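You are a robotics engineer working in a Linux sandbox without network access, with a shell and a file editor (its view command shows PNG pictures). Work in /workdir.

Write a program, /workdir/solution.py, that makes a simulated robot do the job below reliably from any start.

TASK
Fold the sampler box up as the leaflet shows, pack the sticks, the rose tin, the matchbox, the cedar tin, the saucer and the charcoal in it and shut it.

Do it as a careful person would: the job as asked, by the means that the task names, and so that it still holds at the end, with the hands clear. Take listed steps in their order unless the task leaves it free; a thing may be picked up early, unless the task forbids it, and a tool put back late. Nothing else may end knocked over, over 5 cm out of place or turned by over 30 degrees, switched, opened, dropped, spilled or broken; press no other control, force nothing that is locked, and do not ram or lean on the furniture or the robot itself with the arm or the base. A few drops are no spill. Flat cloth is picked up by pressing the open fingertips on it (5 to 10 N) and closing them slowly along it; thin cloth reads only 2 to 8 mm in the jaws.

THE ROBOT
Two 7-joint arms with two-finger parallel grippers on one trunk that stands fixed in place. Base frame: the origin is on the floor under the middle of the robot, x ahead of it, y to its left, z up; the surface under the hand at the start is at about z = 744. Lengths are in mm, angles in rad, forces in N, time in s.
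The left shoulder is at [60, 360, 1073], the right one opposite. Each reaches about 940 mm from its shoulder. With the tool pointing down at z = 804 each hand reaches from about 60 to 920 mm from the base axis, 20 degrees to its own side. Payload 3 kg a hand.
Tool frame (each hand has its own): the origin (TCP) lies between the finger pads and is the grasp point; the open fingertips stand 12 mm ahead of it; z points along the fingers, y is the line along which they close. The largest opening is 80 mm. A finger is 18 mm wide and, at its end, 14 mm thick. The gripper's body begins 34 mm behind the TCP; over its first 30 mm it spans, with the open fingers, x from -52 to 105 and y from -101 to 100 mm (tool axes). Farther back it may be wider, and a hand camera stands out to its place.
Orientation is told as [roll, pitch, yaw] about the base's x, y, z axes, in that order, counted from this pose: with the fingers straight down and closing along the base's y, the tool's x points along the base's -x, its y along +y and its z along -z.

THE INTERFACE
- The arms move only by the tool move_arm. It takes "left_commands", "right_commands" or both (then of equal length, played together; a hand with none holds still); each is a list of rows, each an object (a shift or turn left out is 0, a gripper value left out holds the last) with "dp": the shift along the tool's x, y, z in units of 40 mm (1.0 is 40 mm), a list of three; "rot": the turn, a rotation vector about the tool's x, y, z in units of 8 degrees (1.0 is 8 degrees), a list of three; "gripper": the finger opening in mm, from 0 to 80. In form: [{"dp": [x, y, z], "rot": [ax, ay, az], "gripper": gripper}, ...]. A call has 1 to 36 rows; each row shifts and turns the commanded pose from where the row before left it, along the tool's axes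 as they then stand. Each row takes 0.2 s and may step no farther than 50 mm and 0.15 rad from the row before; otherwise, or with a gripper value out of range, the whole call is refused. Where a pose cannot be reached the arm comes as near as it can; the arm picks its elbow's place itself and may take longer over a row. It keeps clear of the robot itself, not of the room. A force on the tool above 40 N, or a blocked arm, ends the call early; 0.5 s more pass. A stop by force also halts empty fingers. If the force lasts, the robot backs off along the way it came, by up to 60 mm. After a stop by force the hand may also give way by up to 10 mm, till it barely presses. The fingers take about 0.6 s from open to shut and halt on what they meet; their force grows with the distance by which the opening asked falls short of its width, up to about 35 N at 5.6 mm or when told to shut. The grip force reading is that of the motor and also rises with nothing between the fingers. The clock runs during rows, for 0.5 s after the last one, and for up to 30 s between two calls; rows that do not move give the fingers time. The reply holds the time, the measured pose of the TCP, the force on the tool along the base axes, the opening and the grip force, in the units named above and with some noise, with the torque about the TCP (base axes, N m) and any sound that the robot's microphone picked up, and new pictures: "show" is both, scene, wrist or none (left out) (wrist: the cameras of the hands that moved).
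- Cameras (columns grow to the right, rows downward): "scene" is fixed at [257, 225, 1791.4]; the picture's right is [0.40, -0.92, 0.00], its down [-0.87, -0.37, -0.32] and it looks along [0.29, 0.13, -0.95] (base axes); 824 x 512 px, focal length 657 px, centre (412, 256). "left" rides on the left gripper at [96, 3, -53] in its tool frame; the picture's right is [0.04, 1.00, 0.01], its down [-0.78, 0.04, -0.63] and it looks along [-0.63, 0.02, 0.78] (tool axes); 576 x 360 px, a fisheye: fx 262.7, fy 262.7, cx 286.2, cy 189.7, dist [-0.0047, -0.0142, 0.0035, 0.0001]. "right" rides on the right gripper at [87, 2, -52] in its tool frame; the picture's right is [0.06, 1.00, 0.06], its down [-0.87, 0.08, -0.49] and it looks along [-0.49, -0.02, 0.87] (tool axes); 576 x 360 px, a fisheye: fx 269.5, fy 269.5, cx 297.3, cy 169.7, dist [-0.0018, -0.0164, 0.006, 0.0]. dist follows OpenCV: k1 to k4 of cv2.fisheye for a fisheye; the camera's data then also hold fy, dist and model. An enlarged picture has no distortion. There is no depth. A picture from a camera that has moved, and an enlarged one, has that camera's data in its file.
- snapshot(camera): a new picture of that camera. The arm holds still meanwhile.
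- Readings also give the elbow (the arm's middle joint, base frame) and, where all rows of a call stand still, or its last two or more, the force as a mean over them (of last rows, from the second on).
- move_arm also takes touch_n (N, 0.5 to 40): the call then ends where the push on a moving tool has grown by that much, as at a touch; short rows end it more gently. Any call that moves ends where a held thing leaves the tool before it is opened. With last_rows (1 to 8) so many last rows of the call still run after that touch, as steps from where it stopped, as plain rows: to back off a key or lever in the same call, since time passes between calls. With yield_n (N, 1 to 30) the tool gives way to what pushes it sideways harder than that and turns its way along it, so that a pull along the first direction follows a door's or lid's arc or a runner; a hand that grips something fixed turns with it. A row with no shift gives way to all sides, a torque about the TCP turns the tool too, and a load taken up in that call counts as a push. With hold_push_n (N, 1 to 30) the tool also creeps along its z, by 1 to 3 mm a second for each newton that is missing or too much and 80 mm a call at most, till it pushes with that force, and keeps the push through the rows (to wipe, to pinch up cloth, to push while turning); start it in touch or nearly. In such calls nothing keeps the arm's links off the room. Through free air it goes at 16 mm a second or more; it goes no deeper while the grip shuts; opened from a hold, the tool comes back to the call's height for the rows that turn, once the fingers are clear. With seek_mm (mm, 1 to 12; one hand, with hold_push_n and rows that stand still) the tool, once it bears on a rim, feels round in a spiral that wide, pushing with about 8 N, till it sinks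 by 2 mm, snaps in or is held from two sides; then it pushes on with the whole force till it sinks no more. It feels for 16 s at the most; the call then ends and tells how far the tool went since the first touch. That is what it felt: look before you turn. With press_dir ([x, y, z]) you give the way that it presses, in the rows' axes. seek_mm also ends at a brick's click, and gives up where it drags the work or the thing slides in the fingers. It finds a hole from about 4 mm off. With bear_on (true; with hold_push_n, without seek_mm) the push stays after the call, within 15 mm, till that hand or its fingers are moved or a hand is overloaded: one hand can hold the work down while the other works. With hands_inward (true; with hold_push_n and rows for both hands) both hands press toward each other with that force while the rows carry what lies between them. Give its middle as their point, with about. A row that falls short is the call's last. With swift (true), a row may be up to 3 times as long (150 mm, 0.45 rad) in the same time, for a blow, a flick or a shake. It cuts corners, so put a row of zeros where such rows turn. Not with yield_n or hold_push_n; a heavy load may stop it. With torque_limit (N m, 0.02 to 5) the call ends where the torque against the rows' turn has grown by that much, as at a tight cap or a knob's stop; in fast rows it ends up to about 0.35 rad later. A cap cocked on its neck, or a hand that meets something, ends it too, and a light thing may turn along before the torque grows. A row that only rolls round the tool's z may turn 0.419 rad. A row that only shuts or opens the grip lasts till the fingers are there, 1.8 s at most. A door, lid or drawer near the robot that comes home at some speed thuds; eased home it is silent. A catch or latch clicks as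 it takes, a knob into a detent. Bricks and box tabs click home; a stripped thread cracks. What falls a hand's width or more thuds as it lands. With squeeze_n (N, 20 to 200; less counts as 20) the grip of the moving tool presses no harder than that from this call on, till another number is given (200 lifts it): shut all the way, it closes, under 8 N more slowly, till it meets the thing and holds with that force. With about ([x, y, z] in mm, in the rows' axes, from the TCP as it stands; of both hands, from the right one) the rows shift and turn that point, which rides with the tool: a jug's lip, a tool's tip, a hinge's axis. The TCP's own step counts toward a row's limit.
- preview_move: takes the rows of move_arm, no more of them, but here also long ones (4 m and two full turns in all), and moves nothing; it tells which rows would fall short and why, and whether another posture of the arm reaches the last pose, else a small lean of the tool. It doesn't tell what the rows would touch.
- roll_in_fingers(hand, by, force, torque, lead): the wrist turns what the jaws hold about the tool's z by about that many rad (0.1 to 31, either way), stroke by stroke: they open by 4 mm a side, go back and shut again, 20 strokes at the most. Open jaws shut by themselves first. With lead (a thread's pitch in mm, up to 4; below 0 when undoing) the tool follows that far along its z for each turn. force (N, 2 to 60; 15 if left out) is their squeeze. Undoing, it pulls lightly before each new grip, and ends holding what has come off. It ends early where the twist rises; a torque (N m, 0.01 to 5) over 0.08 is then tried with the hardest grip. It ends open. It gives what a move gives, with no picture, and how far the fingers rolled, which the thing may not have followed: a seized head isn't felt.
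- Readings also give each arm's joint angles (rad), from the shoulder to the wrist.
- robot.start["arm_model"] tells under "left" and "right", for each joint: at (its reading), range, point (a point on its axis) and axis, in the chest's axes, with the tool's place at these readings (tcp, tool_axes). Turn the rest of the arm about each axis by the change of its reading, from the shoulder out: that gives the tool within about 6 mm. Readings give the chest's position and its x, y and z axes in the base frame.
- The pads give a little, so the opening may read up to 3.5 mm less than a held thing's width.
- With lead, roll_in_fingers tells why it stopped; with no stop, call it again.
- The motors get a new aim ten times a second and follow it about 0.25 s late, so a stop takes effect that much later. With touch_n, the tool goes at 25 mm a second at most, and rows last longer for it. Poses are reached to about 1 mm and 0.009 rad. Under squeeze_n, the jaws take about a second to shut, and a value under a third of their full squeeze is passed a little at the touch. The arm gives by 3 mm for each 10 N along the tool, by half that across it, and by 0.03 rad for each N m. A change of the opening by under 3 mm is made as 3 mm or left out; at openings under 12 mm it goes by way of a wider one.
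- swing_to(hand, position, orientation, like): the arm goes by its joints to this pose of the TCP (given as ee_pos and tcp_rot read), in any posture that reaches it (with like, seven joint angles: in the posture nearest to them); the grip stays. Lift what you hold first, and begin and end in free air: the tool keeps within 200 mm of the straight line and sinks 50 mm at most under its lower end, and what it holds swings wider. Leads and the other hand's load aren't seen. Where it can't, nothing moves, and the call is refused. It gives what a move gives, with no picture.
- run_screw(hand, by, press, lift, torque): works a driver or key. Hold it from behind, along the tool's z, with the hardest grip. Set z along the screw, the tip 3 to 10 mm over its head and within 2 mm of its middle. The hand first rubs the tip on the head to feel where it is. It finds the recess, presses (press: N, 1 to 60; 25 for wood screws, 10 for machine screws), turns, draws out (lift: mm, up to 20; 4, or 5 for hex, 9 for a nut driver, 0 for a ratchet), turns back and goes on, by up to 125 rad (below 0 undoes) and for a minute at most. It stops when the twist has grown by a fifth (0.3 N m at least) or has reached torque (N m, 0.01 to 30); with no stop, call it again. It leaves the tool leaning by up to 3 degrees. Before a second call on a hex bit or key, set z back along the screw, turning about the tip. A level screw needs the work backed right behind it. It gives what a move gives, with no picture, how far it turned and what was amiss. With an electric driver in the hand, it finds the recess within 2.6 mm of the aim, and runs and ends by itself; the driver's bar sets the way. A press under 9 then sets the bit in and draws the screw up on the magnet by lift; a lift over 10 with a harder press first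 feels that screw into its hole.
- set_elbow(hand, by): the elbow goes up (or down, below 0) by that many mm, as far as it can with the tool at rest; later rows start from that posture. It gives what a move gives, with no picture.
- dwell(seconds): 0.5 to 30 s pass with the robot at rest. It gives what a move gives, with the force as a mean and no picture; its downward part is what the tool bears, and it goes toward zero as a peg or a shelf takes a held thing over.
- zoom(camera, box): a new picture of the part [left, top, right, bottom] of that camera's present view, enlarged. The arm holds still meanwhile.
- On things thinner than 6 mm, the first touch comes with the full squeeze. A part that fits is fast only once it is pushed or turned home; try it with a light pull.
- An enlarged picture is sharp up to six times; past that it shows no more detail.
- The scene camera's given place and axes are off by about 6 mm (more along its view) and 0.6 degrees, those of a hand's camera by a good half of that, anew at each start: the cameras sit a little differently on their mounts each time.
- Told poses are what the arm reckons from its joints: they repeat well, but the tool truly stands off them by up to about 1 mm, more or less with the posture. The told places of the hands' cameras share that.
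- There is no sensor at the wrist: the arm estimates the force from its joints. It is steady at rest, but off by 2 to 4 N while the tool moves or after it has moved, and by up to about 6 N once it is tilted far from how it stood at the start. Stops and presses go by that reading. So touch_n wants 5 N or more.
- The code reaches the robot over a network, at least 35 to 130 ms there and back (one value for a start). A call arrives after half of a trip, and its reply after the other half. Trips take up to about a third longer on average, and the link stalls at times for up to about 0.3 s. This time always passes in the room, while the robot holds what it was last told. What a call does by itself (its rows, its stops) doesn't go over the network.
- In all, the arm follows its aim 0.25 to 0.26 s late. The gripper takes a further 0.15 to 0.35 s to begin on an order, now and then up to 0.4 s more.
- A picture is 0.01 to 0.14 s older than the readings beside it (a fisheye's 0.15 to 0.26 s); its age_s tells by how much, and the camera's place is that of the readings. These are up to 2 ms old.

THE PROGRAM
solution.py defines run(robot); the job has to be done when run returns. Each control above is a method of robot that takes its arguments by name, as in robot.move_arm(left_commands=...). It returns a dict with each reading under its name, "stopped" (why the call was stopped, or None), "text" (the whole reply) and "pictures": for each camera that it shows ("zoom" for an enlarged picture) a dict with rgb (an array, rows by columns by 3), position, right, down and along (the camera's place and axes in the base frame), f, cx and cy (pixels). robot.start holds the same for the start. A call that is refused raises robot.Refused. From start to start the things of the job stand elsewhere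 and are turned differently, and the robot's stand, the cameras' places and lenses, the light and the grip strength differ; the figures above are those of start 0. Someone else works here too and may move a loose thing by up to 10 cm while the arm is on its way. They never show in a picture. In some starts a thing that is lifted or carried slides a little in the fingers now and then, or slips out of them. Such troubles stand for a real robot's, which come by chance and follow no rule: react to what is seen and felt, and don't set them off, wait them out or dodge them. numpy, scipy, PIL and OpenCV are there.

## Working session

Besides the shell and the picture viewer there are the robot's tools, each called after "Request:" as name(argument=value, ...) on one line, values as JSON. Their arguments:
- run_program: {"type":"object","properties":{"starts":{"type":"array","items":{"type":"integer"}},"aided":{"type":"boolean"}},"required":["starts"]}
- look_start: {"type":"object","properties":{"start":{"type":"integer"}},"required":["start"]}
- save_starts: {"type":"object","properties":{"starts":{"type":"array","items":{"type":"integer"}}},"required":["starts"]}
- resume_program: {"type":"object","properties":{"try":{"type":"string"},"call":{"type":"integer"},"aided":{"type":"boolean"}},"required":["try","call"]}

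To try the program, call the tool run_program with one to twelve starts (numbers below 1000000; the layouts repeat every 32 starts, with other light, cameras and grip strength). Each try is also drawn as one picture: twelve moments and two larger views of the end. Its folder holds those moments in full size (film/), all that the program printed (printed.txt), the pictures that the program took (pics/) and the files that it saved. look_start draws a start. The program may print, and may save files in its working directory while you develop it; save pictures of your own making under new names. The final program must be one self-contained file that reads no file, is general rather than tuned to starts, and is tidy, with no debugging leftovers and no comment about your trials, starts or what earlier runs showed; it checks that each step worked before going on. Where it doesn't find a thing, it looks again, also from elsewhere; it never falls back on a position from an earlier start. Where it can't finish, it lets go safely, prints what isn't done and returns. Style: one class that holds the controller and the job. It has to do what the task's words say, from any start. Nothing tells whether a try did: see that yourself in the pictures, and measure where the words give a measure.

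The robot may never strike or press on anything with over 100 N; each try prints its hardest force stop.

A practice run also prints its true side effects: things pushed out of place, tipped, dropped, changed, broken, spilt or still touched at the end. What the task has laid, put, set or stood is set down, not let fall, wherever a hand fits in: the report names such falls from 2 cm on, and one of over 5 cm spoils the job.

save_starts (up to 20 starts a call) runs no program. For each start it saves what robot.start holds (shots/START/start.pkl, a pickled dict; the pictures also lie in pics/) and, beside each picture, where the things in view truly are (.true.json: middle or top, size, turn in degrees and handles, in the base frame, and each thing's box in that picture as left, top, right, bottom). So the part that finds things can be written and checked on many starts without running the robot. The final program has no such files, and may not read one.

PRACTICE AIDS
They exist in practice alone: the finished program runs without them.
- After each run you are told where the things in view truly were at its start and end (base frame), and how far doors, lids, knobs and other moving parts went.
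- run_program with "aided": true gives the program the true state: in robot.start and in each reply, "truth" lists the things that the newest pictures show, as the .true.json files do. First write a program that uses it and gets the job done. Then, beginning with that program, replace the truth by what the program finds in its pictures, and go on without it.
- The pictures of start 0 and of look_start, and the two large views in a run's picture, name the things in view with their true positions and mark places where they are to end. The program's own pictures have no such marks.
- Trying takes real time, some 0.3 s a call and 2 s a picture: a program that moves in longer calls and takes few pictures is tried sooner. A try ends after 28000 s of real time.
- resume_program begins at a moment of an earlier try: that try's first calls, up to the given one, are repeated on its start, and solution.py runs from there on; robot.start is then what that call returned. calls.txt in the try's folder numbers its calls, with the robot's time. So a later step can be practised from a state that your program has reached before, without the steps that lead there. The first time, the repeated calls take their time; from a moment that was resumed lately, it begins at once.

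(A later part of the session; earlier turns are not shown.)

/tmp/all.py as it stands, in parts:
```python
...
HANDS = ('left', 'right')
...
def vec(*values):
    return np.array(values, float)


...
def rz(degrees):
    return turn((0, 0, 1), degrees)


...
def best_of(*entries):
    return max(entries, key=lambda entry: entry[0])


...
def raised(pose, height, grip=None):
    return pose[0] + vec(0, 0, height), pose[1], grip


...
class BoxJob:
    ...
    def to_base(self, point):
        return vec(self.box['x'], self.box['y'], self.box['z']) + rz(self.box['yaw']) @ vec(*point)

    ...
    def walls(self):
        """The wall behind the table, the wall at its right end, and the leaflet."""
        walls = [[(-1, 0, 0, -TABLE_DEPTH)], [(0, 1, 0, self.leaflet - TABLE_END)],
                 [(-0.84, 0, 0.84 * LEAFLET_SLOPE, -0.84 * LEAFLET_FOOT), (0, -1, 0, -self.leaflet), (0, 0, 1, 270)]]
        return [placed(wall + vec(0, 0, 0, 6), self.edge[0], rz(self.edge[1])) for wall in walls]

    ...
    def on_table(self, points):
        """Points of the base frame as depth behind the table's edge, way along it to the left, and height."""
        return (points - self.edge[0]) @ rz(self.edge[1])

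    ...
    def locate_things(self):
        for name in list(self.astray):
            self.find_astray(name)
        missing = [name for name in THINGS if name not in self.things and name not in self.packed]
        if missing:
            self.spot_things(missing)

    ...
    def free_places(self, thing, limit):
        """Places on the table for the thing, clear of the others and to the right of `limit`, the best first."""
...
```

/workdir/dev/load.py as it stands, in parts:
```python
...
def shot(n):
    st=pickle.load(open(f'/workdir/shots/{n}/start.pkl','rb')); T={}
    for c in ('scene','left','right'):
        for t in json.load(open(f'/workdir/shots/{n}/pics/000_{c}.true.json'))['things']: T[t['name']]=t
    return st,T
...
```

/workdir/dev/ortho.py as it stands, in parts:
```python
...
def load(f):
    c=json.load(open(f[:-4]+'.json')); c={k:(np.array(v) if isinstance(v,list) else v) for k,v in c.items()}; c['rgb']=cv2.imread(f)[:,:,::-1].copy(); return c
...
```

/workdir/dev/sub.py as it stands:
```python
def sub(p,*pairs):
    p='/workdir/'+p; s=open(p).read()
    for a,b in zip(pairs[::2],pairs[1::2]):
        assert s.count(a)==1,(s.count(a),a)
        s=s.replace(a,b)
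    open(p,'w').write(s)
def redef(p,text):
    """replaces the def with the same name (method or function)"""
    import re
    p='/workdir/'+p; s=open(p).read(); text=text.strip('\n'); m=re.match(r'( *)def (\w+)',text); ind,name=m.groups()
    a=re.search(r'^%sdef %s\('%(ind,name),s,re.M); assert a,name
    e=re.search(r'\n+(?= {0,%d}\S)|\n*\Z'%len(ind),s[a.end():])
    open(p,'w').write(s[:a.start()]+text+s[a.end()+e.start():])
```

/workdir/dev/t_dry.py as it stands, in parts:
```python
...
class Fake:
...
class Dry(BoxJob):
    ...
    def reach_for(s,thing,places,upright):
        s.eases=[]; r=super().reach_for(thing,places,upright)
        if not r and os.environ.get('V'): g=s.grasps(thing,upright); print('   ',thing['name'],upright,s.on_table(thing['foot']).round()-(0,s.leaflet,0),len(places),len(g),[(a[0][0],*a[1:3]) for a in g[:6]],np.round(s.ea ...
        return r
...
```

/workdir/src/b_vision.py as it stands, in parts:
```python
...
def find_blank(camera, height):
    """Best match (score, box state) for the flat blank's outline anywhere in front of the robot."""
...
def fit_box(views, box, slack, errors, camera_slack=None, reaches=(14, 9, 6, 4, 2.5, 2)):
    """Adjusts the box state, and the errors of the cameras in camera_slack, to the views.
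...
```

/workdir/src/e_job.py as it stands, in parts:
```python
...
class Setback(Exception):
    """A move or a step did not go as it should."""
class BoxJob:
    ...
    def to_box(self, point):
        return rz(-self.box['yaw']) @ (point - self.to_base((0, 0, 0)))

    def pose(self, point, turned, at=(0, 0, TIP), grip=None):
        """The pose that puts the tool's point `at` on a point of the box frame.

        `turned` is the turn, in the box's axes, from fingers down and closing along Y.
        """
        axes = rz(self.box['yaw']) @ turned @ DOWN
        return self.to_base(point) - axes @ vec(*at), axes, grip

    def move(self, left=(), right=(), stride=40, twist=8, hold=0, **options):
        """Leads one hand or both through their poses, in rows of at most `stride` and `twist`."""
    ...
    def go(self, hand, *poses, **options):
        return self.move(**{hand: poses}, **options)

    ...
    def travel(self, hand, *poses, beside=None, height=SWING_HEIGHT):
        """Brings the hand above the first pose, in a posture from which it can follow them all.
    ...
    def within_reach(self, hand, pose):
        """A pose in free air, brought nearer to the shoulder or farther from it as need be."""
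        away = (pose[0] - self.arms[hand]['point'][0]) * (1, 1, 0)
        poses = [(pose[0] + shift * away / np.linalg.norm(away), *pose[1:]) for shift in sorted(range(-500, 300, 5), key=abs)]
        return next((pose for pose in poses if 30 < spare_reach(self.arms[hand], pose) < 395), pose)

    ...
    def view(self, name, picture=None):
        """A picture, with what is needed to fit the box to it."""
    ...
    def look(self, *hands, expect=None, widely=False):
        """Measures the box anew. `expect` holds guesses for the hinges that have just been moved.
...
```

```bash
cd /workdir; cat > dev/t_far.py <<'EOF'
# far things with perturbed wall estimates: t_far.py START 'name' 
from t_dry import *
def one(a):
    n,name,dd,dl=a; st,T=shot(n); f=Fake(st); j=Dry(f); A,B=pickle.load(open('/tmp/dry/%d pack the %s'%(n,name),'rb')); j.__dict__.update(A); f.__dict__.update(B); j.notes=[]; f.worst={}
    j.edge=(j.edge[0]+dd*rz(j.edge[1])[:,0],j.edge[1]); j.leaflet+=dl; j.arms['right']['wall'],=j.walls()[1]; j.locate_things(); t=j.things[name]; t0=time.time()
    r=j.reach_for(t,j.free_places(t,j.on_table(j.to_base((0,-170,0)))[1]),False)
    return '%d %s %d %d %s: %s %.0fs'%(n,name[:3],dd,dl,(j.on_table(t['foot'])-(0,j.leaflet,0)).round()[:2],r and r[:3],time.time()-t0)
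if __name__=='__main__':
    from multiprocessing import Pool
    for l in Pool(2).imap(one,[(int(a.split(':')[0]),a.split(':')[1],dd,dl) for a in sys.argv[1:] for dd,dl in ((0,0),(-7,0),(-7,-6),(-12,-10),(-12,8))]): print(l)
EOF
cd dev; OMP_NUM_THREADS=1 python3 t_far.py '11:rose tin' '5:rose tin' '4:cedar tin' '1:cedar tin'; grep survey ../runs/08[12]*/log.txt | cut -c9-120
```

```text
11 ros 0 0 [451. -98.]: ('right', 140, 44) 1s
11 ros -7 0 [458. -98.]: ('right', 130, 46) 1s
11 ros -7 -6 [458. -92.]: ('right', 140, 46) 1s
11 ros -12 -10 [463. -88.]: None 0s
11 ros -12 8 [ 463. -106.]: ('right', 110, 46) 1s
5 ros 0 0 [390. -93.]: ('right', 110, 30) 0s
5 ros -7 0 [397. -93.]: ('right', 120, 34) 0s
5 ros -7 -6 [397. -87.]: ('right', 120, 34) 0s
5 ros -12 -10 [402. -83.]: ('right', 120, 38) 0s
5 ros -12 8 [ 402. -101.]: ('right', 110, 30) 0s
4 ced 0 0 [ 252. -208.]: ('right', 110, -16) 1s
4 ced -7 0 [ 259. -208.]: ('right', 110, -16) 1s
4 ced -7 -6 [ 259. -202.]: ('right', 110, -16) 1s
4 ced -12 -10 [ 264. -198.]: ('right', 110, -16) 1s
4 ced -12 8 [ 264. -216.]: ('right', 110, -16) 1s
1 ced 0 0 [386. -92.]: ('right', 240, 36) 0s
1 ced -7 0 [393. -92.]: ('right', 240, 36) 0s
1 ced -7 -6 [393. -86.]: ('right', 240, 38) 0s
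1 ced -12 -10 [398. -82.]: ('right', 240, 40) 0s
1 ced -12 8 [ 398. -100.]: ('right', 240, 36) 0s
081_start1/log.txt:    m #21 survey:11 l[29 200 14] F[-1 0 -0] w0.0 c264
081_start1/log.txt:    m #22 survey:12 l[30 200 1] F[-0 -1 1] w0.0 c266
081_start1/log.txt:    m #23 survey:15 l[30 200 99] F[0 -1 -0] w0.0 c259
081_start1/log.txt:  L #23 survey edge 142 skew 1.5 leaf -152 err[-0.5 0.0 -0.2] y0.2
081_start13/log.txt:    m #21 survey:11 l[30 200 14] F[-2 -0 -1] w0.0 c278
081_start13/log.txt:    m #22 survey:12 l[30 200 5] F[-1 -0 0] w0.0 c278
081_start13/log.txt:    m #23 survey:15 l[29 200 100] F[-0 -0 -2] w0.0 c272
081_start13/log.txt:  L #23 survey edge 170 skew 2.5 leaf -210([424 -211]) err[-0.4 -0.6 -0.5] y-0.3
081_start14/log.txt:    m #21 survey:11 l[30 200 14] F[1 -1 -1] w0.0 c269
081_start14/log.txt:    m #22 survey:12 l[30 200 3] F[0 0 -0] w0.0 c271
081_start14/log.txt:    m #23 survey:15 l[29 200 99] F[-0 -1 -2] w0.0 c269
081_start14/log.txt:  L #23 survey edge 168 skew 6.5 leaf -152 err[0.3 -0.6 -0.4] y0.1
081_start22/log.txt:    m #21 survey:11 l[30 200 14] F[0 -0 1] w0.0 c242
081_start22/log.txt:    m #22 survey:12 l[30 200 -1] F[-0 2 2] w0.0 c246
081_start22/log.txt:    m #23 survey:15 l[29 201 100] F[1 0 0] w0.0 c239
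081_start22/log.txt:  L #23 survey edge 134 skew 11.5 leaf -192 err[0.7 -0.1 -0.2] y0.1
081_start3/log.txt:    m #21 survey:11 l[30 200 15] F[-1 0 1] w0.0 c286
081_start3/log.txt:    m #22 survey:12 l[30 200 -1] F[-1 1 2] w0.0 c288
081_start3/log.txt:    m #23 survey:15 l[30 199 100] F[-0 1 1] w0.0 c274
081_start3/log.txt:  L #23 survey edge 132 skew 6.0 leaf -242([417 -241]) err[0.3 -0.3 -0.3] y0.2
081_start8/log.txt:    m #21 survey:11 l[30 200 13] F[-1 2 -1] w0.0 c257
081_start8/log.txt:    m #22 survey:12 l[31 200 6] F[-0 1 0] w0.0 c257
081_start8/log.txt:    m #23 survey:15 l[29 200 99] F[-0 1 -3] w0.0 c255
081_start8/log.txt:  L #23 survey edge 120 skew 13.0 leaf -188 err[-0.8 -0.5 -0.6] y-0.2
082_start0/log.txt:    m #21 survey:11 l[29 200 14] F[-2 -2 1] w0.0 c247
082_start0/log.txt:    m #22 survey:12 l[30 200 7] F[-2 -1 3] w0.0 c247
082_start0/log.txt:    m #23 survey:15 l[30 200 100] F[-2 -2 1] w0.0 c228
082_start0/log.txt:  L #23 survey edge 138 skew -8.5 leaf -210 err[0.3 -0.1 0.2] y-0.2
082_start10/log.txt:    m #21 survey:11 l[30 200 13] F[0 1 0] w0.0 c259
082_start10/log.txt:    m #22 survey:12 l[30 200 5] F[-0 2 0] w0.0 c260
082_start10/log.txt:    m #23 survey:15 l[30 200 100] F[-0 -0 -2] w0.0 c245
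082_start10/log.txt:  L #23 survey edge 112 skew -3.5 leaf -222([418 -219]) err[0.5 -0.1 0.2] y-0.0
082_start11/log.txt:    m #21 survey:11 l[29 200 13] F[-1 1 1] w0.0 c257
082_start11/log.txt:    m #22 survey:12 l[30 200 2] F[-0 0 2] w0.0 c256
082_start11/log.txt:    m #23 survey:15 l[29 200 100] F[0 0 -0] w0.0 c260
082_start11/log.txt:  L #23 survey edge 162 skew -6.0 leaf -162 err[-0.8 -1.0 0.1] y-0.2
082_start12/log.txt:    m #21 survey:11 l[30 200 14] F[-1 -1 2] w0.0 c209
082_start12/log.txt:    m #22 survey:12 l[30 200 3] F[-1 -1 2] w0.0 c208
082_start12/log.txt:    m #23 survey:15 l[30 200 100] F[-0 -1 0] w0.0 c210
082_start12/log.txt:  L #23 survey edge 138 skew -11.5 leaf -252 err[1.0 -0.2 -0.2] y-0.1
082_start15/log.txt:    m #21 survey:11 l[30 200 14] F[-1 1 -0] w0.0 c266
082_start15/log.txt:    m #22 survey:12 l[30 200 8] F[1 1 1] w0.0 c266
082_start15/log.txt:    m #23 survey:15 l[30 199 100] F[0 1 -1] w0.0 c264
082_start15/log.txt:  L #23 survey edge 112 skew 9.0 leaf -162([416 -158]) err[0.4 0.1 -0.7] y0.0
082_start2/log.txt:    m #21 survey:11 l[30 199 14] F[-0 0 0] w0.0 c277
082_start2/log.txt:    m #22 survey:12 l[30 200 4] F[0 -1 0] w0.0 c278
082_start2/log.txt:    m #23 survey:15 l[29 200 99] F[0 0 0] w0.0 c274
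082_start2/log.txt:  L #23 survey edge 146 skew 13.5 leaf -254 err[-1.2 -0.0 0.1] y-0.1
082_start22/log.txt:    m #21 survey:11 l[29 200 13] F[0 2 2] w0.0 c243
082_start22/log.txt:    m #22 survey:12 l[30 200 -1] F[-1 1 2] w0.0 c245
082_start22/log.txt:    m #23 survey:15 l[29 200 100] F[0 0 1] w0.0 c237
082_start22/log.txt:  L #23 survey edge 134 skew 11.5 leaf -192 err[0.7 -0.1 0.3] y0.1
082_start4/log.txt:    m #21 survey:11 l[29 199 14] F[3 -0 -0] w0.0 c214
082_start4/log.txt:    m #22 survey:12 l[30 200 7] F[-1 -1 -1] w0.0 c214
082_start4/log.txt:    m #23 survey:15 l[30 200 100] F[-1 -1 -3] w0.0 c215
082_start4/log.txt:  L #23 survey edge 152 skew 13.5 leaf -186 err[0.4 -0.4 -0.2] y-0.3
082_start5/log.txt:    m #21 survey:11 l[30 200 14] F[0 2 2] w0.0 c252
082_start5/log.txt:    m #22 survey:12 l[30 200 5] F[1 3 3] w0.0 c254
082_start5/log.txt:    m #23 survey:15 l[30 200 100] F[1 1 0] w0.0 c253
082_start5/log.txt:  L #23 survey edge 152 skew -1.0 leaf -174 err[0.1 -0.7 0.3] y0.2
082_start6/log.txt:    m #21 survey:11 l[29 200 13] F[-0 -1 -1] w0.0 c275
082_start6/log.txt:    m #22 survey:12 l[30 200 4] F[1 0 -1] w0.0 c276
082_start6/log.txt:    m #23 survey:15 l[30 201 100] F[1 -1 -1] w0.0 c275
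082_start6/log.txt:  L #23 survey edge 136 skew 10.0 leaf -270([421 -267]) err[-0.5 -0.8 -0.2] y-0.0
082_start7/log.txt:    m #21 survey:11 l[30 201 13] F[-1 1 3] w0.0 c256
082_start7/log.txt:    m #22 survey:12 l[30 200 3] F[-1 -0 3] w0.0 c255
082_start7/log.txt:    m #23 survey:15 l[30 200 100] F[-1 -1 -1] w0.0 c254
082_start7/log.txt:  L #23 survey edge 134 skew 0.0 leaf -202([423 -202]) err[0.2 -0.1 0.1] y-0.3
082_start9/log.txt:    m #21 survey:11 l[30 200 13] F[0 0 1] w0.0 c260
082_start9/log.txt:    m #22 survey:12 l[31 200 1] F[1 -2 1] w0.0 c261
082_start9/log.txt:    m #23 survey:15 l[30 200 100] F[-1 -2 1] w0.0 c261
082_start9/log.txt:  L #23 survey edge 160 skew 15.5 leaf -184 err[-0.3 -0.0 -0.1] y0.1
```

```bash
cd /workdir; grep -h ' L .*review' runs/08*/log.txt | awk '{print $4, $5,$6,$7,$8}' | sort -n | head -14 | tr '\n' ';'
```

```text
0.14 mv[-0 -1 0] err[22.0;0.16 mv[0 -2 -0] err[22.1;0.16 mv[3 87 0] err[30.4;0.17 mv[0 -3 0] err[22.0;0.18 mv[-0 -5 1] err[23.6;0.18 mv[1 52 1] err[26.4;0.77 mv[1 0 -0] err[-0.6;0.78 mv[2 -1 -1] err[0.2;0.82 mv[0 -1 0] err[-0.0;0.82 mv[0 -2 -0] err[-0.2;0.82 mv[1 -3 -1] err[0.5;0.83 mv[1 -1 -0] err[-0.3;0.84 mv[1 -6 -1] err[-0.1;0.84 mv[1 -6 -1] err[-0.4;
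```

```bash
cd /workdir; dev/py <<'EOF'
from sub import *
redef('src/e_job.py','''
    def review(self):
        """Looks at the whole box from above, without counting on what was known of it."""
        for shift in (0, 60, -60):
            known, before = self.box, self.to_base((0, 0, 0))
            for hand, y, yaw in (('left', 230, -90), ('right', -110, 90)):
                self.travel(hand, self.within_reach(hand, self.pose((-20, y + shift, 270), rz(yaw))), height=270)
            self.move(*[[raised(self.aim[hand], 0, 80)] for hand in HANDS], hold=1)
            if self.look(*HANDS, widely=True) < 0.4:
                self.box = known
            elif np.linalg.norm(self.to_box(before)) < 30:
                return
        raise Setback('the box is not seen well enough')
''')
redef('src/e_job.py','''
    def locate_blank(self):
        for shift in (150, 150, -300):
            pictures = {name: self.robot.snapshot(camera=name)['pictures'][name] for name in self.errors}
            score, self.box = best_of(*[find_blank(picture, 742) for picture in pictures.values()])
            if score > 0.33:
                views = [self.view(name, pictures[name]) for name in HANDS]
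                self.box = fit_box(views, self.box, dict(x=30, y=30, z=6, yaw=3), self.errors, reaches=(45, 30, 20, 12, 8))[0]
                return
            self.go('left', (self.aim['left'][0] + vec(0, shift, 0), self.aim['left'][1], None), hold=1)
        raise Setback('the blank is nowhere to be seen')
''')
EOF
MF=3 dev/build; sed -n 46,69p src/b_vision.py
```

```text
def find_blank(camera, height):
    """Best match (score, box state) for the flat blank's outline anywhere in front of the robot."""
    cell = 3.0
    xs, ys = np.arange(100, 1100, cell), np.arange(-650, 1000, cell)
    grid = np.stack([*np.meshgrid(xs, ys), np.full((len(ys), len(xs)), height)], -1)
    colour = log_colour(camera['rgb'])
    pale = cv2.GaussianBlur(sample(2 * colour[..., 2] - colour[..., 0], project(camera, grid)), (0, 0), 1.0)
    slope = np.nan_to_num(np.stack([cv2.Sobel(pale, -1, 1, 0), cv2.Sobel(pale, -1, 0, 1)], -1) / 8)
    slope = cv2.GaussianBlur(slope / (np.linalg.norm(slope, axis=-1, keepdims=True) + 0.1), (0, 0), 1.0)
    best = (0.0, None)
    middle, half = vec(0, 75), 100
    for yaw in np.arange(-60, 76, 1.5):
        axes = rz(yaw)[:2, :2]
        shape = np.zeros((2 * half + 1, 2 * half + 1), np.float32)
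        for panel in PANELS.values():
            cv2.fillPoly(shape, [np.int32(16 * ((panel[3] - middle) @ axes.T / cell + half))], 1.0, shift=4)
        shape = cv2.morphologyEx(shape, cv2.MORPH_CLOSE, np.ones((3, 3)))
        outline = np.stack([cv2.Sobel(shape, -1, 1, 0), cv2.Sobel(shape, -1, 0, 1)], -1)
        scores = cv2.matchTemplate(slope, outline / np.linalg.norm(outline, axis=-1).sum(), cv2.TM_CCORR)
        _, score, _, (column, row) = cv2.minMaxLoc(scores)
        if score > best[0]:
            best = score, flat_box(*(vec(xs[column + half], ys[row + half]) - axes @ middle), height, yaw)
    return best
```

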